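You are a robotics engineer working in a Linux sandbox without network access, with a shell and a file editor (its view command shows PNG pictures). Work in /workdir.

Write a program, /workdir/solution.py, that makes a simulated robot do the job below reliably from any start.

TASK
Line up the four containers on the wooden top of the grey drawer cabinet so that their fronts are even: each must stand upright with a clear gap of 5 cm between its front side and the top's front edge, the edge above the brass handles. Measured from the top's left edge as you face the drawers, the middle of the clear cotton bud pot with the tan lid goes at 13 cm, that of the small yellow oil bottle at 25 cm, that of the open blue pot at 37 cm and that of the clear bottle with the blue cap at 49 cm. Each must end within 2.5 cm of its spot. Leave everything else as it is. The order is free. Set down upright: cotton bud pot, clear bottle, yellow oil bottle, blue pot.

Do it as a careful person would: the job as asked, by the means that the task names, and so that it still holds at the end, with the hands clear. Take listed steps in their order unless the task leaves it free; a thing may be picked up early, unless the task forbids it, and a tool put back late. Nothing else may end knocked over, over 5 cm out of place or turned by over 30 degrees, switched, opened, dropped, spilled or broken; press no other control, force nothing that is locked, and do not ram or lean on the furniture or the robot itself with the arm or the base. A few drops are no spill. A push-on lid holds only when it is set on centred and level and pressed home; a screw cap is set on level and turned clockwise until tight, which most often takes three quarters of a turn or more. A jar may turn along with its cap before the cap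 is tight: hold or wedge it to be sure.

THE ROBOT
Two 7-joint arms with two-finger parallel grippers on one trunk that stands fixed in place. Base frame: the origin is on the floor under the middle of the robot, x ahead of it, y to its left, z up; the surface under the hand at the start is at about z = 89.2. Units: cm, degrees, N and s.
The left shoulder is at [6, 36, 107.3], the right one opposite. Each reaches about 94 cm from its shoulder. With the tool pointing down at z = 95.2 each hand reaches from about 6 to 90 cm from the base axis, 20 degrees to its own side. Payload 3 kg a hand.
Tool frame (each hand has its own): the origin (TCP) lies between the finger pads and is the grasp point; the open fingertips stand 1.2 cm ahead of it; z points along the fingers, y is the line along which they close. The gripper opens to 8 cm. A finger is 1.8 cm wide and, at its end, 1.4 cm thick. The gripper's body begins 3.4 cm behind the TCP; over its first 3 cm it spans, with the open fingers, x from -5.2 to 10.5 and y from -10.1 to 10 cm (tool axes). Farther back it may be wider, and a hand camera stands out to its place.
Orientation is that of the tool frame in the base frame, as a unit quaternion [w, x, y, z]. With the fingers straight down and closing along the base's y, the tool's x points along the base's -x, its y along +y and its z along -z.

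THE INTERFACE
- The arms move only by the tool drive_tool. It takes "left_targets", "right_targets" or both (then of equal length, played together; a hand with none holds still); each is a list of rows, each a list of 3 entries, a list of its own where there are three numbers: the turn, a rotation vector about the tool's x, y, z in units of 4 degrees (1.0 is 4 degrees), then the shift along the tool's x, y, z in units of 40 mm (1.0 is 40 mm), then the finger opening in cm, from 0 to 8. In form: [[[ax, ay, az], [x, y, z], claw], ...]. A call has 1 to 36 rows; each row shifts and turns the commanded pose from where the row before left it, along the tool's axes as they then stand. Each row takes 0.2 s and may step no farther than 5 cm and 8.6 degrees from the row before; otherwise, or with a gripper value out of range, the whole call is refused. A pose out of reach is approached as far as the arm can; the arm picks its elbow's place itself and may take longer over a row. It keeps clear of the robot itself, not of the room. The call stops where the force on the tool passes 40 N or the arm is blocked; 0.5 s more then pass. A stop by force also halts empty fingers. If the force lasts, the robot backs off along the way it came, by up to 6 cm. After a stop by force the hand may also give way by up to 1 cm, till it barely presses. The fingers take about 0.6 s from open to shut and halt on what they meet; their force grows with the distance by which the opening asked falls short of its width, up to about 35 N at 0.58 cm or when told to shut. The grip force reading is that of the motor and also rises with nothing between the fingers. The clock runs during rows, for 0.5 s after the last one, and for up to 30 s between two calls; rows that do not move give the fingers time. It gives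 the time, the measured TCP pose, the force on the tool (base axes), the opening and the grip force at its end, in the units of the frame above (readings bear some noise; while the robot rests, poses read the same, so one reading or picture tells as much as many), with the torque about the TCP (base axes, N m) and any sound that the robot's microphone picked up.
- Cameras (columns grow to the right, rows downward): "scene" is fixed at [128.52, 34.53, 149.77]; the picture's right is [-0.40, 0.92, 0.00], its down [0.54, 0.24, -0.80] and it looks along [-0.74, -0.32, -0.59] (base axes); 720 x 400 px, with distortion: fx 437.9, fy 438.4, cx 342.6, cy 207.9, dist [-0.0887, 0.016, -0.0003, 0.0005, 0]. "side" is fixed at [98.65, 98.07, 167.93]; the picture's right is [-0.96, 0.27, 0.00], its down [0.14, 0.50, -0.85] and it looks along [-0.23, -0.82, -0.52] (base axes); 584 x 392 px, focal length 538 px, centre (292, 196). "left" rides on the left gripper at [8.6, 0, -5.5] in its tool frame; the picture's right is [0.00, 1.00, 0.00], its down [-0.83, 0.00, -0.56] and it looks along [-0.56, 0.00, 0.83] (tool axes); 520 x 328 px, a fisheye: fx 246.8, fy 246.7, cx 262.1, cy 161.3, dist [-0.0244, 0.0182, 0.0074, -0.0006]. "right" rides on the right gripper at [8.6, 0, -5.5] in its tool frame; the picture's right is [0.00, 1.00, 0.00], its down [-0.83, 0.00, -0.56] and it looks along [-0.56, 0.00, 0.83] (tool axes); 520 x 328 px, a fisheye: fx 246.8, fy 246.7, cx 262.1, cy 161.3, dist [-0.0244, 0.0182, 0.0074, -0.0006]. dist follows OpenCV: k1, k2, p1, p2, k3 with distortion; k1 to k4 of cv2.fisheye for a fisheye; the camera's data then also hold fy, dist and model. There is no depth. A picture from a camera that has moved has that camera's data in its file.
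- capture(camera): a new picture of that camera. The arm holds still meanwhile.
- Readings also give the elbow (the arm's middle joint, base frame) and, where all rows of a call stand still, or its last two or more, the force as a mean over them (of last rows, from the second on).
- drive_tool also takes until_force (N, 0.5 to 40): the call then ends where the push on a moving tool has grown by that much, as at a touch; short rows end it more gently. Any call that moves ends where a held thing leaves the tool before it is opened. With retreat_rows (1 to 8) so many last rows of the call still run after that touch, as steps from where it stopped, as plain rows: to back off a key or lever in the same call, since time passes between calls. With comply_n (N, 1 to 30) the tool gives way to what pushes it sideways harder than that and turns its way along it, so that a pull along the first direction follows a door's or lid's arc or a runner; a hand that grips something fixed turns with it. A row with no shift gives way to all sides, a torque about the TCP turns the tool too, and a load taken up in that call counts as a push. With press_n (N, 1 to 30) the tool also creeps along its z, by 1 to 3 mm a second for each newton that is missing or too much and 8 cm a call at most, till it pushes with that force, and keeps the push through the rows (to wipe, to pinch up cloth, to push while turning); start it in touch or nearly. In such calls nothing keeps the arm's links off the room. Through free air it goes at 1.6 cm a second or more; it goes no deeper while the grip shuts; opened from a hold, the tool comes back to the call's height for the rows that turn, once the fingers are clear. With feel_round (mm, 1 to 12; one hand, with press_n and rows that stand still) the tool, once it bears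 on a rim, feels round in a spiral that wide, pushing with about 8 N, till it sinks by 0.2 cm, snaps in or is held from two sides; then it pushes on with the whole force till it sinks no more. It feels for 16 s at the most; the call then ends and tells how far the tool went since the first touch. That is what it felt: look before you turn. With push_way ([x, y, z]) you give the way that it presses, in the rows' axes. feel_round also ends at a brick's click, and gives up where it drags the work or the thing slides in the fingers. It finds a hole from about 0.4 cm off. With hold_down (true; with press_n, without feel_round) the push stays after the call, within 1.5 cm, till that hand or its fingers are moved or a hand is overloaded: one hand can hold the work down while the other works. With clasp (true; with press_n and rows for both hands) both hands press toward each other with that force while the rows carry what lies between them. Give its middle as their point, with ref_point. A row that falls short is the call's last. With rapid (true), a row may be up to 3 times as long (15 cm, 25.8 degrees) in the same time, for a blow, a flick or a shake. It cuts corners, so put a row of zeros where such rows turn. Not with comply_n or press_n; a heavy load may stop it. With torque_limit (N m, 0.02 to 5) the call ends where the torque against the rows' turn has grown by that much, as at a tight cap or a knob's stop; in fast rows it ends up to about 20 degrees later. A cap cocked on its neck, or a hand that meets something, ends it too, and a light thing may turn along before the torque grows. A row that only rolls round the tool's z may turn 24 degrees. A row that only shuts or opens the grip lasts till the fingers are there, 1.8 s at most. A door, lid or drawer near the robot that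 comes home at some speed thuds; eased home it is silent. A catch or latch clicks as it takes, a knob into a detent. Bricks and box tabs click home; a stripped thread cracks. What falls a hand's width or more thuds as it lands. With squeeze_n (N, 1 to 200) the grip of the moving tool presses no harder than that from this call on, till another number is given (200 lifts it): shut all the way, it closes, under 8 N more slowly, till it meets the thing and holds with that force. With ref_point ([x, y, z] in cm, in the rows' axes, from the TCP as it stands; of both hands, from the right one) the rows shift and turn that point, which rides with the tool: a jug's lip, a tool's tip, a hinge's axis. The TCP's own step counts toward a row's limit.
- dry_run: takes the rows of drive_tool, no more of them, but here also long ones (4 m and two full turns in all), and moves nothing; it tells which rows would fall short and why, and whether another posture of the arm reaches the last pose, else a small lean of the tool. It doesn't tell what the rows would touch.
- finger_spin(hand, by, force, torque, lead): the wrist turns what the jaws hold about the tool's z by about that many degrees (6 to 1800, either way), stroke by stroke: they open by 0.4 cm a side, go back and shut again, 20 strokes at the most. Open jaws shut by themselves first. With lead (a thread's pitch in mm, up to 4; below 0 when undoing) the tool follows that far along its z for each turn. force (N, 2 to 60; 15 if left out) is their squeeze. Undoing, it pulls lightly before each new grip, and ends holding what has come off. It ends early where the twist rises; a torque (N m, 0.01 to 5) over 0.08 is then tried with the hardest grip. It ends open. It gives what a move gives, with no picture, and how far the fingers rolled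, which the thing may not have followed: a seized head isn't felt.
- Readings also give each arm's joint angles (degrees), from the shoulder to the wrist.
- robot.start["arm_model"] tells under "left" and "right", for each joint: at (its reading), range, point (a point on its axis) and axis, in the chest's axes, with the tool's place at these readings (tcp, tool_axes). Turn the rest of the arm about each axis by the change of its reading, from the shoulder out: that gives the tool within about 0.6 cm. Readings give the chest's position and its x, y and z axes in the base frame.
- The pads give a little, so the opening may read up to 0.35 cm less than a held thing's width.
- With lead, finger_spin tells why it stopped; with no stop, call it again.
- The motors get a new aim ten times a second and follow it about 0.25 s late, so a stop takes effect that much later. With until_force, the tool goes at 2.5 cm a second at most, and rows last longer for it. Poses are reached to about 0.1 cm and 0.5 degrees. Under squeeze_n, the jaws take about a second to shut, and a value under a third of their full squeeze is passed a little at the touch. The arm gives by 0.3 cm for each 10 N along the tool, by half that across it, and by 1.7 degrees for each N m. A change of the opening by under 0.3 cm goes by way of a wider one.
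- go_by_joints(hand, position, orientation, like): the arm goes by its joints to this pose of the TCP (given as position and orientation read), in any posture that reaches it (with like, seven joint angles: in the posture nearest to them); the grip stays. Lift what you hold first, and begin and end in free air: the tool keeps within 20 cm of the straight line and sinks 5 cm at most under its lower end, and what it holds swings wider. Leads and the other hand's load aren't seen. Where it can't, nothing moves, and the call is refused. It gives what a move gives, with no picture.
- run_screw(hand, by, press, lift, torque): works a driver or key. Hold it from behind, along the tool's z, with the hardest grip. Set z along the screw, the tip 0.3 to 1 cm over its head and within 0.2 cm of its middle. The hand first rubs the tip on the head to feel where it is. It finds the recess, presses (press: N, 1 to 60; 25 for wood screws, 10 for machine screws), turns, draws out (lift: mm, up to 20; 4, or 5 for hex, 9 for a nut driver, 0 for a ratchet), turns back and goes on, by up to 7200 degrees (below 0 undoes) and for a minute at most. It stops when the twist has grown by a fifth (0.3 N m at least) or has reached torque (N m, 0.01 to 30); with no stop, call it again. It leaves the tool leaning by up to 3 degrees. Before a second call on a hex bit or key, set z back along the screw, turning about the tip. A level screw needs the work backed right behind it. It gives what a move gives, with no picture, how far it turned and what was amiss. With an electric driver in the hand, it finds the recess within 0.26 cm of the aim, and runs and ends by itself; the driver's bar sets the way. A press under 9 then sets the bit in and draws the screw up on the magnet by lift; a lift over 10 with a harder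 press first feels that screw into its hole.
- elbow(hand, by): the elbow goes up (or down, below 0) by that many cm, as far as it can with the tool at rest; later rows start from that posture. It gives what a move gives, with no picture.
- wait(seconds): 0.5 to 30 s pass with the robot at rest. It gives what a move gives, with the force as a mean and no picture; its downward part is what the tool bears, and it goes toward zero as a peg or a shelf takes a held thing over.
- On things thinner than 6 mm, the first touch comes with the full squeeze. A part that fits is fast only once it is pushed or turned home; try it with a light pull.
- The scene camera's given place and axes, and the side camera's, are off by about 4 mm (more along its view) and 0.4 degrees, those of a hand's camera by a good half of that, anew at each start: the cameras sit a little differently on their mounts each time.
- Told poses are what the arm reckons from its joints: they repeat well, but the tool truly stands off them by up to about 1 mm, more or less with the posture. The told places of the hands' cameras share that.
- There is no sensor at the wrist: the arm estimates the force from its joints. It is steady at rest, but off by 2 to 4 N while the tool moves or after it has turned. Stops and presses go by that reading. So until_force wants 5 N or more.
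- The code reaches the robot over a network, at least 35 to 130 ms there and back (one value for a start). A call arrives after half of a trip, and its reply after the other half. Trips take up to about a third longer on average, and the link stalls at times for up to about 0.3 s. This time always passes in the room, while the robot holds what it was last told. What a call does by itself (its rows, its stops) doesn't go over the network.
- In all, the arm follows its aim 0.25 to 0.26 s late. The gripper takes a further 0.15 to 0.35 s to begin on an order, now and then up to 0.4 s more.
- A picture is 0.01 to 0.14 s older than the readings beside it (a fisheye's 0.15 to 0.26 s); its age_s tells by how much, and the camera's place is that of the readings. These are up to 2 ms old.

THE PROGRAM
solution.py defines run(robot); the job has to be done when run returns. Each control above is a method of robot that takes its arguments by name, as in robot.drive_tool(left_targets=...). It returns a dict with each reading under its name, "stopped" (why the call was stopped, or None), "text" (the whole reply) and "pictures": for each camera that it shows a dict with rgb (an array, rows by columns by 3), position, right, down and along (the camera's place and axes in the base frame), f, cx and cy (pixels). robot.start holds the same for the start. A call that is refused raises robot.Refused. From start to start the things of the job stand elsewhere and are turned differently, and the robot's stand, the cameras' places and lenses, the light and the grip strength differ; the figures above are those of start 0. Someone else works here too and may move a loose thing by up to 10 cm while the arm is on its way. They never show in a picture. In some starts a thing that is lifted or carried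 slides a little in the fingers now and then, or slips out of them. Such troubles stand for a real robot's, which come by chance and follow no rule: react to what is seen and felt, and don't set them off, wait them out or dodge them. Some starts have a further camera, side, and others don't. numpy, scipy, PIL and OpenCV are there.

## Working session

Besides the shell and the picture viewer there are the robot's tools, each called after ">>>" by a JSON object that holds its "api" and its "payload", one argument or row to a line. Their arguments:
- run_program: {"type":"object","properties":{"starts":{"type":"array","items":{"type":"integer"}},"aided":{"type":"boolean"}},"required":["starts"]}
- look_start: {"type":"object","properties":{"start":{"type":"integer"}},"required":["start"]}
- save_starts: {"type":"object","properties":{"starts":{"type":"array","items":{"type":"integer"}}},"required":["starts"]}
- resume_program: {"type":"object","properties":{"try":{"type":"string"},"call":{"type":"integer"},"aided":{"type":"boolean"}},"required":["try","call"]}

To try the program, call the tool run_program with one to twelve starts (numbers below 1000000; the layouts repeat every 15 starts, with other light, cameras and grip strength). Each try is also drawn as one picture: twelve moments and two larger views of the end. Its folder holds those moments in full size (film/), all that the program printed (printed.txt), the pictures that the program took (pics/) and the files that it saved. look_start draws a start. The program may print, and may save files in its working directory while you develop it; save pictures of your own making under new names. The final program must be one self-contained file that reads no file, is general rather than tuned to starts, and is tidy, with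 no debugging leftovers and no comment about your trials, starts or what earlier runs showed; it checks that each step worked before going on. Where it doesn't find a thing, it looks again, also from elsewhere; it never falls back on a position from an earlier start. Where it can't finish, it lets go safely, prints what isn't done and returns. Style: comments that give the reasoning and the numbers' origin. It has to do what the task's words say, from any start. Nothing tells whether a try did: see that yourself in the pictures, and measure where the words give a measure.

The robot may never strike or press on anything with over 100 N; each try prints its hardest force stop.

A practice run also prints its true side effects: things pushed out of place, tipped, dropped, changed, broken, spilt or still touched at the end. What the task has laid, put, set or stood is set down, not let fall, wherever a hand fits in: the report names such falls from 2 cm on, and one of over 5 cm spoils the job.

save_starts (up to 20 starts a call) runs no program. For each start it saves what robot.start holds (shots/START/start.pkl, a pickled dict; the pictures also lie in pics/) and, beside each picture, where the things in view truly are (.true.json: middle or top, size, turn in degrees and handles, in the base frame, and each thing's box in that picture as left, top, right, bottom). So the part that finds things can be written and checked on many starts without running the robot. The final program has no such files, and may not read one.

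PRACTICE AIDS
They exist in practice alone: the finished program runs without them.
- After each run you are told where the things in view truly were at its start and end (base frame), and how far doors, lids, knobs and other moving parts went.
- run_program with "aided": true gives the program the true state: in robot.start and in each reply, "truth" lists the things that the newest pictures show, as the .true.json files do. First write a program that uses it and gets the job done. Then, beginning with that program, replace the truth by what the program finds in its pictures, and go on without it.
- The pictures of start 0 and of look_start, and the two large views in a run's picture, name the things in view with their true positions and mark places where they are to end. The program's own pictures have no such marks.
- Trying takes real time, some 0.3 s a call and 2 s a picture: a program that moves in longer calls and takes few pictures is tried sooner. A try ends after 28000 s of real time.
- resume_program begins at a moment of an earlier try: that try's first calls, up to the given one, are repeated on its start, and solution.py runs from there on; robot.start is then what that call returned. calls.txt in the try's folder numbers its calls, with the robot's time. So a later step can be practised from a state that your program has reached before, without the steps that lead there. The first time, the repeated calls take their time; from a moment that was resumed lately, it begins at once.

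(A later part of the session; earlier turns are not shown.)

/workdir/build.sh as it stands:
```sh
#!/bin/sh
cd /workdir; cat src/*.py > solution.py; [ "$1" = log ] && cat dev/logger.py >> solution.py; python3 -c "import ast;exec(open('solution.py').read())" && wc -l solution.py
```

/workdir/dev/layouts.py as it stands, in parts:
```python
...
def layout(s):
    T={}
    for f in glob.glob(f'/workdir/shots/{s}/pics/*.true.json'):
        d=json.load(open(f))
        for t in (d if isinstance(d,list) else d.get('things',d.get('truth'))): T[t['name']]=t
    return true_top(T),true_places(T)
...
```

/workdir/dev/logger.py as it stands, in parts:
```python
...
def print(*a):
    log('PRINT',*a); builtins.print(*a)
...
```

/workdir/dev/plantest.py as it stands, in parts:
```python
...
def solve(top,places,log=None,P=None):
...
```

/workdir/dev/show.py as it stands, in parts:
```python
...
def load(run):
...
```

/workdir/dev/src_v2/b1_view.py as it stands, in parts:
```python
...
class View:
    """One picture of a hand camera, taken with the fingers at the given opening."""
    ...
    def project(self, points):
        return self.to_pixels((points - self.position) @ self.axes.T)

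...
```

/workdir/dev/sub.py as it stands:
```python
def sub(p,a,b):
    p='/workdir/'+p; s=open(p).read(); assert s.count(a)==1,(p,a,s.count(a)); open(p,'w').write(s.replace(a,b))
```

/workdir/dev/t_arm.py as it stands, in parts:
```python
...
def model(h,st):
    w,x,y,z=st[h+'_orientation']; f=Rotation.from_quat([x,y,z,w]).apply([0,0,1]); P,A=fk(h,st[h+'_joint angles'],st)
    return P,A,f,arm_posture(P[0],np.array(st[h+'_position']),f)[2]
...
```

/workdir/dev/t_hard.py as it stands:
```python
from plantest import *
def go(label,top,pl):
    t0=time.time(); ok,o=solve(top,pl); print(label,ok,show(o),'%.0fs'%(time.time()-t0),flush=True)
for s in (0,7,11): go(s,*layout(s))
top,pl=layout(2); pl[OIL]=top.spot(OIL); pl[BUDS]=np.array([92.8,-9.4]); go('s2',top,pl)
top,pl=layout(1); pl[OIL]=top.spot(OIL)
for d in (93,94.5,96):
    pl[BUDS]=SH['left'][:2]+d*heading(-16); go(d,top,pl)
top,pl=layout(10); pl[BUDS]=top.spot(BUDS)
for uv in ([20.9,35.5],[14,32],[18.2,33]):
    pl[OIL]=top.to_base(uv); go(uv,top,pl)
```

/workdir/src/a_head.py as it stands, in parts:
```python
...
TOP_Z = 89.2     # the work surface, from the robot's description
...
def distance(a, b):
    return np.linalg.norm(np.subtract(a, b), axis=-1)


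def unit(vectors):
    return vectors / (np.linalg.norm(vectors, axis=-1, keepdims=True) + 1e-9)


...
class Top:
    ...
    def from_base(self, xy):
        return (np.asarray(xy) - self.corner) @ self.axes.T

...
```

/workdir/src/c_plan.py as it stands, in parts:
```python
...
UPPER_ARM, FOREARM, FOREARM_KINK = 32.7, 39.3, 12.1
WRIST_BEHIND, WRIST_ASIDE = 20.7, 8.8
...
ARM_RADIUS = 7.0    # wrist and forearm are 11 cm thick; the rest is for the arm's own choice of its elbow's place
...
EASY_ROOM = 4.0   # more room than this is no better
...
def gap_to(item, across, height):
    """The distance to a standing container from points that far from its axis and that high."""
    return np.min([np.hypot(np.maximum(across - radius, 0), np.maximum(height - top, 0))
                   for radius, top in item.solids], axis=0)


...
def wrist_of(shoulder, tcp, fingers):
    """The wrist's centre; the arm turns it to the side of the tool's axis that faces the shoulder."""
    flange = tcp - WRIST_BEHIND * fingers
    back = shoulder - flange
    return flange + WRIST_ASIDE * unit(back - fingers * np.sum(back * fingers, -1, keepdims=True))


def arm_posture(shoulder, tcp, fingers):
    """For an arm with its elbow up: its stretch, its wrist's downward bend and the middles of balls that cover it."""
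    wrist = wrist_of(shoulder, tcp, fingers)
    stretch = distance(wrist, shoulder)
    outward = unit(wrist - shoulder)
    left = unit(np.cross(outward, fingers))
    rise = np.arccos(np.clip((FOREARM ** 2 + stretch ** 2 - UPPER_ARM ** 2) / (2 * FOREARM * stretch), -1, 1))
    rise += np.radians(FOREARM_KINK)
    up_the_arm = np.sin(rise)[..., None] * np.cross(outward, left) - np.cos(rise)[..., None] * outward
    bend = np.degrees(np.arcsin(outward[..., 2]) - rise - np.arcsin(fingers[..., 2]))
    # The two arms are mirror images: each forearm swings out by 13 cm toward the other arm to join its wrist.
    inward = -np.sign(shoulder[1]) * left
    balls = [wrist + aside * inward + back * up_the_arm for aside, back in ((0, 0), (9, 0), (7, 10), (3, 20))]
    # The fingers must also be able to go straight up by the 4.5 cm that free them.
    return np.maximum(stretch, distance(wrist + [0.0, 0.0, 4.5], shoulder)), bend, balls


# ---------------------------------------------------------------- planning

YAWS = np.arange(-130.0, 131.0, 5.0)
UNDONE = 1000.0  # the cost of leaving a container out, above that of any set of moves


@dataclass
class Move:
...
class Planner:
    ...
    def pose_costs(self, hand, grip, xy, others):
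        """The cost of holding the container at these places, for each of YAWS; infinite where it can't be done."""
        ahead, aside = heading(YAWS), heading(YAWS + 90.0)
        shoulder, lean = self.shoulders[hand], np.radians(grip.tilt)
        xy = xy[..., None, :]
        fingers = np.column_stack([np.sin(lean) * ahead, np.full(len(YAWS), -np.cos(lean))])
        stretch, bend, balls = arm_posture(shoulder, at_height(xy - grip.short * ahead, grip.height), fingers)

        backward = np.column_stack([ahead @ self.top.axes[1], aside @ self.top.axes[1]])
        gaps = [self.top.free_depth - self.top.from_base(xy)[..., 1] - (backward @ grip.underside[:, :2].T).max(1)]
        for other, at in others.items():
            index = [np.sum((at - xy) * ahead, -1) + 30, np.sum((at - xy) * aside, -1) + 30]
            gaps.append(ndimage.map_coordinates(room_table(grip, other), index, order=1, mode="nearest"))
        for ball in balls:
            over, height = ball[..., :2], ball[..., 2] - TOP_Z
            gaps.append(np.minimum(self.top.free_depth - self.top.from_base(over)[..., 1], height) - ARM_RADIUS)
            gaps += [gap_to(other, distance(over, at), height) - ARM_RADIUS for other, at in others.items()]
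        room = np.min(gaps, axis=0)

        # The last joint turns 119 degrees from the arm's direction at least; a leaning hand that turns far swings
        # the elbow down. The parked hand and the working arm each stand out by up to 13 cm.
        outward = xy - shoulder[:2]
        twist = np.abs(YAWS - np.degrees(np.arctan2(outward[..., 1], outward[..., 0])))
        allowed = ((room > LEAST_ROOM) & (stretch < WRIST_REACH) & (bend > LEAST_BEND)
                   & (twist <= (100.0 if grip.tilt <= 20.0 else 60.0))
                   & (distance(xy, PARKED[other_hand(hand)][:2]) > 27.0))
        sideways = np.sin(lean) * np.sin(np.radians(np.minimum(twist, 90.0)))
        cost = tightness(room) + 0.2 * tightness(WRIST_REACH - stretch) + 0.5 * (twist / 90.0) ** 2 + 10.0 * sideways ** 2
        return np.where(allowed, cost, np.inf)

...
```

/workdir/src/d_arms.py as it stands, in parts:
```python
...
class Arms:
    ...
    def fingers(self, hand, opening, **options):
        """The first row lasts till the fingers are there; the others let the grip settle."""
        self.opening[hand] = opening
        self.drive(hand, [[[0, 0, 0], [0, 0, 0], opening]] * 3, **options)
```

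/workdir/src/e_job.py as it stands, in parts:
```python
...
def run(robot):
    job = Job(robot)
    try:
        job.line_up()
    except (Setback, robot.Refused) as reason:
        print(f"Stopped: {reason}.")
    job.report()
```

```bash
cd /workdir/dev && cat > t_arm2.py <<'E'
from t_arm import *
for d in sorted(sum((glob.glob('/workdir/runs/%s_*/saved.pkl'%a) for a in sys.argv[1:]),[])):
    last=None; out=''
    for s in pickle.load(open(d,'rb')):
        if s['tag'][0] not in('carry','reach_round'): continue
        h=s['cam']; st=s['state']; P,A,f,b=model(h,st); tcp=np.array(st[h+'_position']); tilt=np.degrees(np.arccos(-f[2]))
        if tilt<25: continue
        fl=tcp-WRIST_BEHIND*f; a=unit(b[0]-fl); c=unit(P[5]-fl); roll=np.degrees(np.arctan2(np.cross(a,c)@f,a@c))
        o=tcp-P[0]; tw=np.degrees(np.arctan2(f[1],f[0])-np.arctan2(o[1],o[0])); bend=arm_posture(P[0],tcp,f)[1]; q=st[h+'_joint angles']
        key=(s['tag'][1][:3],h[0],round(tilt))
        if key!=last: out+='\n%s %s '%(d[14:25],key); last=key
        out+='%s[tw%d b%d q5=%d q6=%d R%d] '%(s['tag'][0][0],tw,bend,q[4],q[5],roll)
    print('\n'.join(l for l in out.split('\n') if l and max(abs(int(x.split(']')[0])) for x in l.split(' R')[1:])>14),end='\n' if out else '')
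E
python3 t_arm2.py 009 010 011 012 013 014 015 016 | grep .
```

```text
009_start0/ ('yel', 'l', 28) r[tw-33 b32 q5=25 q6=41 R-15] r[tw-29 b27 q5=23 q6=34 R-12] c[tw-30 b23 q5=26 q6=31 R-14] 
009_start0/ ('cot', 'l', 42) r[tw-2 b14 q5=38 q6=20 R-25] r[tw-1 b25 q5=36 q6=29 R-15] c[tw-1 b22 q5=39 q6=27 R-18] c[tw-2 b13 q5=42 q6=18 R-25] 
009_start10 ('yel', 'l', 28) r[tw32 b41 q5=-24 q6=49 R12] r[tw28 b43 q5=-22 q6=49 R7] c[tw28 b38 q5=-22 q6=45 R8] c[tw3 b21 q5=-21 q6=22 R13] c[tw1 b13 q5=-21 q6=15 R15] c[tw-23 b10 q5=-13 q6=14 R9] 
009_start10 ('cot', 'l', 42) r[tw1 b14 q5=54 q6=25 R-34] r[tw1 b23 q5=55 q6=33 R-23] c[tw0 b22 q5=57 q6=31 R-24] c[tw0 b7 q5=64 q6=19 R-41] 
009_start11 ('cot', 'l', 35) r[tw-1 b24 q5=22 q6=26 R-13] r[tw-1 b34 q5=23 q6=36 R-9] c[tw-1 b30 q5=23 q6=32 R-10] c[tw-1 b17 q5=27 q6=19 R-17] 
009_start7/ ('yel', 'l', 28) r[tw-62 b47 q5=22 q6=66 R-9] r[tw-56 b43 q5=19 q6=59 R-7] c[tw-56 b38 q5=22 q6=55 R-8] c[tw-7 b16 q5=24 q6=18 R-15] c[tw0 b11 q5=22 q6=13 R-15] 
010_start0/ ('cot', 'l', 48) r[tw-2 b3 q5=20 q6=4 R-15] r[tw-1 b10 q5=17 q6=11 R-11] 
010_start0/ ('cle', 'l', 48) r[tw-4 b-4 q5=46 q6=-2 R-38] r[tw-3 b-4 q5=23 q6=-3 R-19] c[tw-3 b-7 q5=23 q6=-6 R-21] c[tw0 b-9 q5=26 q6=-9 R-23] 
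010_start0/ ('cot', 'l', 48) r[tw-2 b5 q5=-41 q6=10 R30] r[tw-2 b14 q5=-76 q6=31 R31] 
010_start0/ ('cot', 'l', 42) r[tw-2 b16 q5=-69 q6=35 R37] 
010_start0/ ('cot', 'l', 55) r[tw3 b-2 q5=-86 q6=19 R57] r[tw3 b-2 q5=-89 q6=22 R57] 
010_start0/ ('cot', 'l', 48) r[tw-2 b7 q5=-72 q6=25 R44] 
010_start0/ ('cot', 'l', 42) r[tw-2 b15 q5=-63 q6=30 R36] r[tw-2 b16 q5=-61 q6=30 R35] 
010_start0/ ('cot', 'l', 55) r[tw3 b-3 q5=-82 q6=15 R57] 
010_start0/ ('cot', 'l', 48) r[tw-2 b7 q5=-76 q6=27 R45] 
010_start0/ ('cot', 'l', 55) r[tw4 b-2 q5=-86 q6=19 R57] 
010_start0/ ('cot', 'l', 48) r[tw-1 b7 q5=-75 q6=27 R45] 
010_start0/ ('cot', 'l', 55) r[tw4 b-2 q5=-86 q6=19 R57] 
010_start0/ ('cot', 'l', 48) r[tw-2 b7 q5=-75 q6=27 R45] 
010_start0/ ('cot', 'l', 55) r[tw4 b-2 q5=-87 q6=20 R57] 
010_start0/ ('cot', 'l', 48) r[tw-1 b7 q5=-76 q6=27 R45] 
010_start0/ ('cot', 'l', 55) r[tw3 b-2 q5=-86 q6=19 R57] 
010_start0/ ('yel', 'l', 42) r[tw-23 b8 q5=-62 q6=29 R41] r[tw-20 b3 q5=-70 q6=24 R43] 
010_start0/ ('cot', 'l', 48) r[tw-2 b7 q5=-74 q6=27 R45] 
010_start0/ ('cot', 'l', 62) r[tw16 b-10 q5=-104 q6=30 R61] r[tw16 b-11 q5=-112 q6=41 R57] 
010_start0/ ('cot', 'l', 55) r[tw3 b-3 q5=-98 q6=31 R57] 
010_start0/ ('cot', 'l', 42) r[tw-2 b16 q5=-72 q6=36 R38] 
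010_start10 ('yel', 'l', 42) r[tw16 b13 q5=-36 q6=20 R25] r[tw13 b15 q5=-31 q6=20 R18] c[tw14 b10 q5=-33 q6=15 R20] c[tw4 b-4 q5=-39 q6=-2 R33] c[tw3 b-12 q5=-41 q6=-11 R39] 
010_start10 ('cot', 'l', 48) r[tw0 b1 q5=-84 q6=26 R54] r[tw0 b4 q5=-89 q6=30 R46] r[tw-5 b3 q5=-78 q6=24 R51] r[tw-4 b8 q5=-81 q6=29 R40] 
010_start10 ('cle', 'r', 42) r[tw4 b5 q5=19 q6=6 R14] r[tw3 b-1 q5=24 q6=-1 R20] c[tw2 b-5 q5=41 q6=-3 R34] c[tw0 b-6 q5=23 q6=-5 R19] 
010_start10 ('cot', 'l', 42) r[tw0 b13 q5=-71 q6=33 R41] r[tw0 b22 q5=-86 q6=44 R29] 
010_start10 ('cot', 'l', 48) r[tw0 b6 q5=-91 q6=38 R48] 
010_start10 ('cot', 'l', 55) r[tw-11 b-2 q5=-90 q6=26 R55] r[tw-9 b7 q5=-85 q6=27 R34] c[tw-9 b4 q5=-91 q6=26 R37] c[tw-10 b-8 q5=-102 q6=21 R59] c[tw-30 b-13 q5=-81 q6=20 R54] 
010_start10 ('blu', 'l', 42) r[tw-12 b10 q5=-48 q6=20 R32] r[tw-13 b11 q5=-48 q6=20 R32] r[tw-12 b11 q5=-48 q6=20 R33] 
010_start10 ('blu', 'l', 41) r[tw-13 b11 q5=-46 q6=20 R32] 
010_start10 ('blu', 'l', 48) r[tw-7 b1 q5=-51 q6=7 R40] r[tw-13 b1 q5=-54 q6=11 R40] 
010_start10 ('blu', 'l', 42) r[tw-12 b10 q5=-50 q6=21 R34] 
010_start10 ('blu', 'l', 48) r[tw-12 b2 q5=-53 q6=11 R40] 
010_start10 ('blu', 'l', 42) r[tw-12 b11 q5=-51 q6=21 R34] 
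010_start10 ('blu', 'l', 48) r[tw-13 b2 q5=-50 q6=11 R37] 
010_start10 ('blu', 'l', 42) r[tw-13 b11 q5=-49 q6=21 R33] 
010_start10 ('blu', 'l', 48) r[tw-13 b2 q5=-50 q6=11 R37] 
010_start10 ('blu', 'l', 42) r[tw-12 b11 q5=-49 q6=21 R33] 
010_start10 ('blu', 'l', 48) r[tw-13 b1 q5=-49 q6=9 R37] 
010_start10 ('blu', 'l', 42) r[tw-13 b10 q5=-48 q6=20 R33] 
010_start11 ('cle', 'r', 42) r[tw-1 b3 q5=10 q6=3 R7] r[tw-1 b2 q5=29 q6=4 R21] r[tw-1 b0 q5=-22 q6=1 R-18] c[tw0 b-2 q5=-38 q6=0 R-31] c[tw-2 b-6 q5=-37 q6=-4 R-31] 
010_start11 ('cot', 'l', 42) r[tw4 b11 q5=46 q6=18 R-32] r[tw4 b16 q5=52 q6=25 R-28] r[tw3 b13 q5=-41 q6=18 R28] r[tw3 b20 q5=-42 q6=26 R20] 
010_start11 ('cot', 'l', 48) r[tw-1 b6 q5=-30 q6=8 R22] r[tw-1 b17 q5=-29 q6=19 R14] 
010_start11 ('blu', 'l', 42) r[tw-13 b8 q5=66 q6=26 R-44] r[tw-11 b8 q5=79 q6=32 R-44] r[tw-12 b10 q5=66 q6=28 R-42] r[tw-11 b12 q5=74 q6=32 R-38] r[tw-11 b13 q5=-19 q6=15 R14] r[tw-10 b17 q5=-26 q6=20 R15] 
010_start11 ('blu', 'l', 48) r[tw-11 b5 q5=-12 q6=7 R9] r[tw-10 b12 q5=-19 q6=14 R11] r[tw-6 b5 q5=72 q6=23 R-47] r[tw-5 b12 q5=76 q6=29 R-33] c[tw-5 b8 q5=77 q6=25 R-37] 
010_start11 ('blu', 'l', 42) r[tw-6 b12 q5=-28 q6=15 R19] r[tw-5 b18 q5=-35 q6=23 R19] 
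010_start11 ('blu', 'l', 48) r[tw-1 b4 q5=68 q6=19 R-46] r[tw0 b12 q5=68 q6=25 R-33] c[tw0 b9 q5=71 q6=23 R-35] 
010_start11 ('blu', 'l', 41) r[tw-1 b13 q5=57 q6=24 R-37] 
010_start11 ('blu', 'l', 42) r[tw-1 b19 q5=60 q6=30 R-27] 
010_start11 ('blu', 'l', 48) r[tw4 b4 q5=60 q6=15 R-42] r[tw3 b13 q5=62 q6=24 R-30] c[tw3 b9 q5=63 q6=20 R-33] 
010_start11 ('blu', 'l', 42) r[tw-1 b13 q5=-35 q6=17 R24] r[tw0 b19 q5=-38 q6=24 R20] 
010_start11 ('blu', 'l', 48) r[tw-2 b4 q5=-34 q6=7 R26] r[tw-1 b13 q5=-38 q6=17 R21] c[tw-1 b8 q5=-38 q6=13 R24] 
010_start11 ('blu', 'l', 42) r[tw-1 b12 q5=-34 q6=16 R23] r[tw-1 b18 q5=-37 q6=22 R20] c[tw-1 b15 q5=-40 q6=20 R22] r[tw-1 b12 q5=-35 q6=16 R24] r[tw-1 b18 q5=-40 q6=23 R21] 
010_start11 ('blu', 'l', 48) r[tw3 b4 q5=60 q6=15 R-42] r[tw3 b13 q5=63 q6=25 R-30] c[tw3 b9 q5=63 q6=21 R-33] r[tw3 b3 q5=58 q6=12 R-42] r[tw3 b9 q5=64 q6=21 R-35] c[tw3 b6 q5=64 q6=17 R-37] c[tw10 b3 q5=63 q6=16 R-39] c[tw6 b-4 q5=75 q6=9 R-55] 
010_start11 ('blu', 'l', 49) c[tw-20 b-12 q5=101 q6=29 R-63] 
010_start26 ('cle', 'r', 42) r[tw-1 b3 q5=17 q6=4 R13] r[tw-1 b0 q5=-14 q6=0 R-12] c[tw-1 b-3 q5=-30 q6=-2 R-25] c[tw-1 b-5 q5=-20 q6=-5 R-16] 
010_start26 ('blu', 'l', 42) r[tw-25 b9 q5=46 q6=23 R-32] r[tw-21 b9 q5=42 q6=19 R-27] r[tw-25 b11 q5=43 q6=24 R-29] r[tw-21 b13 q5=37 q6=22 R-22] 
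010_start26 ('blu', 'l', 48) r[tw-25 b5 q5=54 q6=21 R-36] r[tw-20 b7 q5=46 q6=18 R-27] 
010_start26 ('cot', 'l', 42) r[tw4 b11 q5=-48 q6=19 R33] r[tw3 b16 q5=-73 q6=34 R33] r[tw3 b12 q5=-70 q6=31 R42] r[tw3 b20 q5=-73 q6=38 R29] 
010_start26 ('cot', 'l', 48) r[tw2 b0 q5=-77 q6=19 R55] r[tw1 b2 q5=-86 q6=25 R49] r[tw2 b0 q5=-79 q6=21 R54] r[tw2 b4 q5=-85 q6=27 R46] 
010_start26 ('cot', 'l', 42) r[tw1 b12 q5=-72 q6=32 R43] r[tw1 b19 q5=-75 q6=37 R31] 
010_start26 ('blu', 'l', 42) r[tw-17 b14 q5=-49 q6=26 R30] r[tw-18 b15 q5=-37 q6=23 R24] 
010_start26 ('blu', 'l', 48) r[tw-18 b6 q5=-35 q6=13 R25] 
010_start26 ('blu', 'l', 42) r[tw-18 b15 q5=-38 q6=23 R24] 
010_start26 ('blu', 'l', 48) r[tw-18 b6 q5=-36 q6=13 R25] 
010_start26 ('blu', 'l', 42) r[tw-17 b15 q5=-35 q6=22 R23] 
010_start26 ('blu', 'l', 47) r[tw-18 b6 q5=-37 q6=14 R26] 
010_start26 ('blu', 'l', 42) r[tw-18 b15 q5=-36 q6=23 R23] 
010_start26 ('blu', 'l', 48) r[tw-18 b6 q5=-37 q6=13 R26] 
010_start26 ('blu', 'l', 42) r[tw-18 b15 q5=-39 q6=23 R25] 
010_start26 ('blu', 'l', 48) r[tw-18 b6 q5=-34 q6=13 R24] 
010_start26 ('blu', 'l', 42) r[tw-18 b15 q5=-36 q6=23 R24] 
010_start26 ('blu', 'l', 48) r[tw-12 b4 q5=-41 q6=10 R30] 
010_start26 ('blu', 'l', 42) r[tw-17 b15 q5=-38 q6=23 R25] 
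011_start0/ ('cot', 'l', 48) r[tw-2 b4 q5=20 q6=5 R-15] r[tw-1 b12 q5=17 q6=13 R-10] c[tw-1 b8 q5=17 q6=9 R-11] c[tw-2 b0 q5=19 q6=0 R-15] 
011_start0/ ('cle', 'l', 48) r[tw-3 b-4 q5=50 q6=-1 R-41] r[tw-3 b-4 q5=18 q6=-3 R-15] c[tw-3 b-7 q5=17 q6=-6 R-15] c[tw0 b-9 q5=20 q6=-9 R-17] 
011_start0/ ('yel', 'l', 42) r[tw-11 b6 q5=34 q6=10 R-26] r[tw-10 b2 q5=28 q6=5 R-21] c[tw-10 b-1 q5=28 q6=1 R-22] c[tw-2 b-10 q5=34 q6=-10 R-32] 
011_start0/ ('blu', 'l', 42) r[tw-13 b9 q5=30 q6=14 R-21] r[tw-11 b11 q5=22 q6=14 R-15] c[tw-11 b9 q5=22 q6=12 R-15] c[tw-8 b6 q5=23 q6=8 R-17] c[tw-20 b2 q5=30 q6=8 R-22] 
011_start10 ('yel', 'l', 42) r[tw10 b12 q5=-23 q6=15 R16] r[tw9 b12 q5=-20 q6=14 R12] c[tw8 b9 q5=-19 q6=11 R12] c[tw2 b-4 q5=-23 q6=-3 R19] c[tw4 b-11 q5=-22 q6=-11 R20] c[tw22 b-12 q5=-2 q6=-7 R2] 
011_start10 ('blu', 'l', 42) r[tw-36 b16 q5=42 q6=35 R-25] r[tw-31 b17 q5=35 q6=30 R-18] c[tw-31 b14 q5=38 q6=28 R-20] c[tw1 b9 q5=34 q6=13 R-23] c[tw3 b3 q5=35 q6=6 R-26] c[tw-1 b-4 q5=40 q6=-2 R-34] 
011_start10 ('cle', 'r', 42) r[tw5 b4 q5=20 q6=5 R14] r[tw3 b-1 q5=24 q6=0 R19] 
011_start10 ('cle', 'l', 48) r[tw-3 b-3 q5=44 q6=-1 R-35] 
011_start10 ('cle', 'r', 48) r[tw32 b0 q5=32 q6=13 R23] 
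011_start10 ('cle', 'l', 48) r[tw-4 b-3 q5=45 q6=0 R-37] 
011_start11 ('cle', 'r', 42) r[tw-1 b3 q5=10 q6=3 R7] r[tw-1 b0 q5=-14 q6=0 R-11] c[tw-1 b-3 q5=-24 q6=-2 R-20] c[tw-2 b-5 q5=-37 q6=-4 R-30] 
011_start11 ('blu', 'l', 42) r[tw-25 b10 q5=45 q6=23 R-30] r[tw-21 b10 q5=42 q6=20 R-26] c[tw-21 b7 q5=44 q6=17 R-28] c[tw-6 b-3 q5=49 q6=1 R-41] c[tw-9 b-8 q5=65 q6=-2 R-56] c[tw-13 b-10 q5=77 q6=0 R-65] 
011_start11 ('yel', 'l', 42) r[tw-8 b9 q5=26 q6=11 R-19] r[tw-7 b6 q5=26 q6=9 R-18] c[tw-7 b2 q5=27 q6=4 R-21] c[tw-8 b-6 q5=30 q6=-4 R-26] c[tw-9 b-12 q5=30 q6=-11 R-28] 
011_start26 ('cle', 'r', 42) r[tw-2 b3 q5=16 q6=4 R12] r[tw-1 b0 q5=-15 q6=0 R-12] r[tw-2 b3 q5=18 q6=3 R13] r[tw0 b0 q5=-16 q6=0 R-13] c[tw-1 b-3 q5=-33 q6=-1 R-27] c[tw-2 b-5 q5=-33 q6=-4 R-27] 
011_start26 ('blu', 'l', 41) r[tw-19 b9 q5=39 q6=18 R-27] 
011_start26 ('blu', 'l', 42) r[tw-16 b10 q5=34 q6=16 R-22] r[tw-18 b5 q5=46 q6=14 R-34] r[tw-14 b0 q5=45 q6=7 R-35] c[tw-15 b-2 q5=49 q6=4 R-39] c[tw-4 b-7 q5=51 q6=-4 R-45] c[tw-4 b-10 q5=56 q6=-9 R-51] 
011_start26 ('yel', 'l', 42) r[tw-9 b8 q5=27 q6=11 R-20] r[tw-7 b6 q5=22 q6=8 R-16] c[tw-7 b2 q5=23 q6=4 R-18] c[tw-8 b-6 q5=31 q6=-4 R-28] c[tw-9 b-12 q5=31 q6=-11 R-30] 
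014_start0/ ('yel', 'l', 28) r[tw-33 b32 q5=25 q6=41 R-15] r[tw-30 b27 q5=23 q6=34 R-12] c[tw-30 b24 q5=25 q6=31 R-14] c[tw-2 b17 q5=22 q6=19 R-15] <string>:551: RuntimeWarning: invalid value encountered in arcsin
/workdir/dev/t_arm2.py:6: RuntimeWarning: invalid value encountered in arccos
  h=s['cam']; st=s['state']; P,A,f,b=model(h,st); tcp=np.array(st[h+'_position']); tilt=np.degrees(np.arccos(-f[2]))
Traceback (most recent call last):
  File "/workdir/dev/t_arm2.py", line 10, in <module>
    key=(s['tag'][1][:3],h[0],round(tilt))
                              ~~~~~^^^^^^
ValueError: cannot convert float NaN to integer
```

```bash
cd /workdir/dev && nproc && cat layouts.py && (for s in 0 1; do timeout 560 python3 plantest.py $s 4 > /tmp/pt_nom_$s.txt 2>&1 & done; sleep 3; python3 - <<'E'
from sub import sub
s=open('/workdir/src/c_plan.py').read()
a=s.index('def arm_posture'); b=s.index('# ---------------------------------------------------------------- planning')
new='''def arm_posture(shoulder, tcp, fingers):
    """For an arm with its elbow up: its stretch, its wrist's downward bend and the middles of balls that cover it."""
    wrist = wrist_of(shoulder, tcp, fingers)
    stretch = distance(wrist, shoulder)
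    outward = unit(wrist - shoulder)
    left = unit(np.cross(outward, fingers))
    rise = np.arccos(np.clip((FOREARM ** 2 + stretch ** 2 - UPPER_ARM ** 2) / (2 * FOREARM * stretch), -1, 1))
    rise += np.radians(FOREARM_KINK)
    up_the_arm = np.sin(rise)[..., None] * np.cross(outward, left) - np.cos(rise)[..., None] * outward
    bend = np.degrees(np.arcsin(outward[..., 2]) - rise - np.arcsin(fingers[..., 2]))

    # The arms are mirror images: each forearm swings out toward the other arm and joins its wrist from there.
    inward = -np.sign(shoulder[1]) * left
    balls = [wrist + aside * inward + back * up_the_arm for aside, back in ((0, 0), (9, 0), (7, 10), (3, 20))]
    # The straighter the wrist, the farther the arm may roll it round the tool's axis, to either side.
    flange = tcp - WRIST_BEHIND * fingers
    roll = np.radians(np.clip(40.0 - bend, 10.0, 50.0))[..., None]
    balls += [flange + np.cos(roll) * (ball - flange) + side * np.sin(roll) * np.cross(fingers, ball - flange)
              for ball in balls[:2] for side in (-1, 1)]
    # The fingers must also be able to go straight up by the 4.5 cm that free them.
    return np.maximum(stretch, distance(wrist + [0.0, 0.0, 4.5], shoulder)), bend, balls


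'''
open('/workdir/src/c_plan.py','w').write(s[:a]+new+s[b:])
E
cd /workdir && ./build.sh && cd dev; for s in 0 1; do timeout 550 python3 plantest.py $s 4 > /tmp/pt_roll_$s.txt 2>&1 & done; wait); tail -qn1 /tmp/pt_*; for k in nom roll; do echo $k; cat /tmp/pt_${k}_* | grep -E "^[0-9]" | sort -n; done
```

```text
2
from lib import *
import json
def layout(s):
    T={}
    for f in glob.glob(f'/workdir/shots/{s}/pics/*.true.json'):
        d=json.load(open(f))
        for t in (d if isinstance(d,list) else d.get('things',d.get('truth'))): T[t['name']]=t
    return true_top(T),true_places(T)
SH={'left':np.array([6,36,107.3]),'right':np.array([6,-36,107.3])}
if __name__=='__main__':
    for s in range(15):
        top,pl=layout(s)
        print(s,top.corner.round(0),' | '.join('%s uv%s L%.0f R%.0f'%(c.name[:3],top.from_base(p).round(0).astype(int).tolist(),*[np.linalg.norm(p-SH[h][:2]) for h in HANDS]) for c,p in pl.items()))
1102 solution.py
12 True yel l t28 s0.3 y-30>-25 c1 | cot l t28 s0.3 y-15>-15 c1 | blu r t0 s0.0 y-20>35 c4 | cle r t0 s0.0 y25>25 c0 5s
total 109 bad 0 far 3
6 True cot l t10 s0.1 y-15>-15 c1 | cle r t0 s0.0 y30>30 c0 | yel l t0 s0.0 y-20>0 c2 | blu r t0 s0.0 y-45>0 c6 29s
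11 True cle r t0 s0.0 y30>30 c0 | yel l t20 s0.2 y-20>-20 c3 | cot l t42 s0.5 y-15>-15 c11 | blu r t0 s0.0 y-10>0 c4 20s
nom
0 True cle r t0 s0.0 y30>30 c0 | yel l t28 s0.3 y-55>-25 c4 | cot l t42 s0.5 y-15>-15 c4 | blu l t20 s0.2 y-50>-90 c7 36s
1 True yel l t20 s0.2 y-10>-15 c1 | cot l t35 s0.4 y-15>-15 c2 | blu r t0 s0.0 y-25>-5 c2 | cle r t0 s0.0 y25>25 c1 24s
2 True yel l t0 s0.0 y-25>-25 c0 | cot l t42 s0.5 y-25>-15 c4 | blu r t0 s0.0 y-40>-10 c2 | cle r t0 s0.0 y25>25 c0 8s
3 True cot l t48 s0.5 y-20>-15 c5 | yel r t20 s0.2 y35>35 c1 | blu r t10 s0.1 y-10>10 c2 | cle r t0 s0.0 y25>25 c1 10s
4 True cle r t0 s0.0 y35>35 c0 | yel l t0 s0.0 y-10>-10 c0 | cot l t20 s0.2 y-15>-15 c1 | blu l t10 s0.1 y-45>-95 c3 20s
5 True yel l t28 s0.3 y-20>-20 c1 | cot l t10 s0.1 y-15>-15 c1 | blu l t10 s0.1 y-40>-40 c1 | cle r t0 s0.0 y35>35 c0 7s
6 True cot l t10 s0.1 y-15>-15 c1 | cle r t0 s0.0 y30>30 c0 | yel l t0 s0.0 y-15>0 c2 | blu r t0 s0.0 y-45>0 c6 18s
7 True cot l t10 s0.1 y-20>-20 c1 | yel l t28 s0.3 y-80>-15 c13 | blu r t0 s0.0 y25>25 c1 | cle r t0 s0.0 y20>20 c4 6s
8 True cle r t0 s0.0 y30>30 c0 | cot l t35 s0.4 y-20>-20 c3 | yel l t28 s0.3 y-60>-15 c7 | blu r t0 s0.0 y-25>0 c5 13s
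9 True yel l t10 s0.1 y-15>-15 c1 | cot l t28 s0.3 y-20>-20 c1 | blu r t0 s0.0 y-30>15 c3 | cle r t0 s0.0 y25>25 c1 8s
10 True cot l t20 s0.2 y-15>-15 c1 | yel l t35 s0.4 y-45>-15 c7 | blu r t0 s0.0 y-45>35 c3 | cle r t0 s0.0 y30>30 c1 16s
11 True cle r t0 s0.0 y30>30 c0 | yel l t20 s0.2 y-20>-20 c3 | cot l t42 s0.5 y-15>-15 c11 | blu r t0 s0.0 y-10>0 c4 16s
12 True yel l t28 s0.3 y-30>-25 c1 | cot l t28 s0.3 y-15>-15 c1 | blu r t0 s0.0 y-20>35 c4 | cle r t0 s0.0 y25>25 c0 5s
13 True cot l t20 s0.2 y-15>-15 c1 | yel l t20 s0.2 y-60>-10 c4 | blu r t0 s0.0 y-10>-5 c1 | cle r t0 s0.0 y25>25 c1 15s
roll
0 True cle r t0 s0.0 y30>30 c0 | yel l t28 s0.3 y-55>-25 c4 | cot l t42 s0.5 y-15>-15 c4 | blu l t20 s0.2 y-50>-90 c7 53s
1 True yel l t20 s0.2 y-10>-15 c1 | cot l t35 s0.4 y-15>-15 c2 | blu r t0 s0.0 y-25>-5 c2 | cle r t0 s0.0 y25>25 c1 35s
2 True yel l t0 s0.0 y-25>-25 c0 | cot l t42 s0.5 y-25>-15 c4 | blu r t0 s0.0 y-40>-10 c2 | cle r t0 s0.0 y25>25 c0 13s
3 True cot l t48 s0.5 y-20>-15 c5 | yel r t20 s0.2 y35>35 c1 | blu r t10 s0.1 y-10>10 c2 | cle r t0 s0.0 y25>25 c1 16s
4 True cle r t0 s0.0 y35>35 c0 | yel l t0 s0.0 y-10>-10 c0 | cot l t20 s0.2 y-15>-15 c1 | blu l t10 s0.1 y-45>-95 c3 20s
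5 True yel l t28 s0.3 y-20>-20 c1 | cot l t10 s0.1 y-15>-15 c1 | blu l t10 s0.1 y-40>-40 c1 | cle r t0 s0.0 y35>35 c0 14s
6 True cot l t10 s0.1 y-15>-15 c1 | cle r t0 s0.0 y30>30 c0 | yel l t0 s0.0 y-20>0 c2 | blu r t0 s0.0 y-45>0 c6 29s
7 True cot l t10 s0.1 y-20>-20 c1 | yel l t28 s0.3 y-80>-15 c13 | blu r t0 s0.0 y25>25 c1 | cle r t0 s0.0 y20>20 c4 9s
9 True yel l t10 s0.1 y-15>-15 c1 | cot l t28 s0.3 y-20>-20 c1 | blu r t0 s0.0 y-30>15 c3 | cle r t0 s0.0 y25>25 c1 13s
11 True cle r t0 s0.0 y30>30 c0 | yel l t20 s0.2 y-20>-20 c3 | cot l t42 s0.5 y-15>-15 c11 | blu r t0 s0.0 y-10>0 c4 20s
```

```bash
cd /workdir/dev && grep -hE "FAIL|total" /tmp/pt_* | cut -c1-250; echo; grep -c "ok  " /tmp/pt_*; python3 - <<'E'
from plantest import *
import cProfile,pstats
top,pl=layout(0)
cProfile.run('solve(top,pl)','/tmp/prof'); pstats.Stats('/tmp/prof').sort_stats('cumtime').print_stats(14)
E
```

```text
total 109 bad 0 far 3

/tmp/pt_nom_0.txt:0
/tmp/pt_nom_1.txt:0
/tmp/pt_roll_0.txt:0
/tmp/pt_roll_1.txt:0
Wed Dec 23 03:47:12 2026    /tmp/prof

         2601977 function calls (2601947 primitive calls) in 18.215 seconds

   Ordered by: cumulative time
   List reduced from 234 to 14 due to restriction <14>

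   ncalls  tottime  percall  cumtime  percall filename:lineno(function)
        1    0.000    0.000   18.215   18.215 {built-in method builtins.exec}
        1    0.000    0.000   18.215   18.215 <string>:1(<module>)
        1    0.000    0.000   18.215   18.215 /workdir/dev/plantest.py:3(solve)
        4    0.000    0.000   18.214    4.554 core:746(next_move)
        4    0.000    0.000   18.214    4.554 core:730(best_order)
     26/4    0.001    0.000   18.214    4.553 core:732(solve)
       41    0.001    0.000   18.212    0.444 core:716(bring)
     1495    1.047    0.001   17.399    0.012 core:626(pose_costs)
       95    0.041    0.000   16.400    0.173 core:677(best_move)
       90    2.204    0.024    5.861    0.065 core:526(room_table)
    35970    4.028    0.000    5.479    0.000 core:470(gap_to)
        4    0.000    0.000    5.286    1.322 {built-in method builtins.all}
       12    0.000    0.000    5.286    0.440 core:723(<genexpr>)
   113121    4.289    0.000    4.289    0.000 {method 'reduce' of 'numpy.ufunc' objects}
```

```bash
cd /workdir/dev && python3 - <<'E'
from sub import sub
sub('src/c_plan.py','''        for ball in balls:
            over, height = ball[..., :2], ball[..., 2] - TOP_Z
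            gaps.append(np.minimum(self.top.free_depth - self.top.from_base(over)[..., 1], height) - ARM_RADIUS)
            gaps += [gap_to(other, distance(over, at), height) - ARM_RADIUS for other, at in others.items()]
''','''        over, height = balls[..., :2], balls[..., 2] - TOP_Z
        gaps.append(np.minimum(self.top.free_depth - self.top.from_base(over)[..., 1], height).min(0) - ARM_RADIUS)
        gaps += [gap_to(other, distance(over, at), height).min(0) - ARM_RADIUS for other, at in others.items()
                 if height.min() - ARM_RADIUS < other.height + EASY_ROOM]
''')
sub('src/c_plan.py','shoulder)), bend, balls','shoulder)), bend, np.array(balls)')
E
cd /workdir && ./build.sh && cd dev && timeout 500 python3 t_hard.py
```

```text
1102 solution.py
0 True cle r t0 s0.0 y30>30 c0 | yel l t28 s0.3 y-55>-25 c4 | cot l t42 s0.5 y-15>-15 c4 | blu l t20 s0.2 y-50>-90 c7 17s
7 True cot l t10 s0.1 y-20>-20 c1 | yel l t28 s0.3 y-80>-15 c13 | blu r t0 s0.0 y25>25 c1 | cle r t0 s0.0 y20>20 c4 4s
11 True cle r t0 s0.0 y30>30 c0 | yel l t20 s0.2 y-20>-20 c3 | cot l t42 s0.5 y-15>-15 c11 | blu r t0 s0.0 y-10>0 c4 11s
s2 True cot r t48 s0.5 y-15>65 c26 | blu r t0 s0.0 y-40>-10 c2 | cle r t0 s0.0 y25>25 c0 4s
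93 True blu r t0 s0.0 y-25>-5 c2 | cot l t48 s0.5 y-25>-15 c11 | cle r t0 s0.0 y25>25 c1 1s
94.5 True blu r t0 s0.0 y-25>-5 c2 | cot l t48 s1.9 y-20>-10 c25 | cle r t0 s0.0 y25>25 c1 1s
96 False blu r t0 s0.0 y-25>-5 c2 | cle r t0 s0.0 y25>25 c1 38s
[20.9, 35.5] True blu l t35 s0.4 y-70>0 c14 | yel r t42 s0.5 y-15>20 c27 | yel l t10 s0.1 y-10>-5 c1 | blu l t35 s0.4 y0>-35 c9 | cle r t0 s0.0 y30>30 c1 18s
[14, 32] True cot l t0 s0.0 y-10>-10 c1 | yel l t48 s0.5 y-20>35 c36 | cot l t0 s0.0 y-10>-10 c1 | blu r t0 s0.0 y-45>35 c3 | cle r t0 s0.0 y30>30 c1 6s
[18.2, 33] True yel l t42 s1.0 y-25>0 c35 | blu r t0 s0.0 y-45>35 c3 | cle r t0 s0.0 y30>30 c1 2s
```

```bash
cd /workdir/dev && cat > t_arm3.py <<'E'
from t_arm import *
out=[]
for run,want in (('016_start45',('left','blu')),('016_start45',('left','yel')),('016_start44',('right','cle')),('016_start44',('left','blu'))):
    S=pickle.load(open('/workdir/runs/%s/saved.pkl'%run,'rb'))
    c=[s for s in S if s['tag'][0]=='look' and s['cam']!=want[0] and s['tag'][1][:3]==want[1]]
    s=min(c,key=lambda s:s['state'][want[0]+'_position'][2]); p=dict(s['pic']); p['rgb']=cv2.imdecode(p['png'],1)
    class C: shift=np.zeros(3)
    v=View(p,C,8); im=cv2.resize(p['rgb'][...,::-1],None,fx=1.5,fy=1.5,interpolation=cv2.INTER_CUBIC)
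    P,A,f,b=model(want[0],s['state']); sph=unit(np.random.default_rng(0).normal(size=(600,3)))
    for k,x in enumerate(b):
        cv2.polylines(im,[cv2.convexHull(np.int32(v.project(x+7*sph)*1.5))],True,(0,255,0) if k<4 else (0,160,255),1)
    out.append(im)
cv2.imwrite('m1.png',np.vstack([np.hstack(out[:2]),np.hstack(out[2:])]))
E
python3 t_arm3.py
```

```text
(no output)
```

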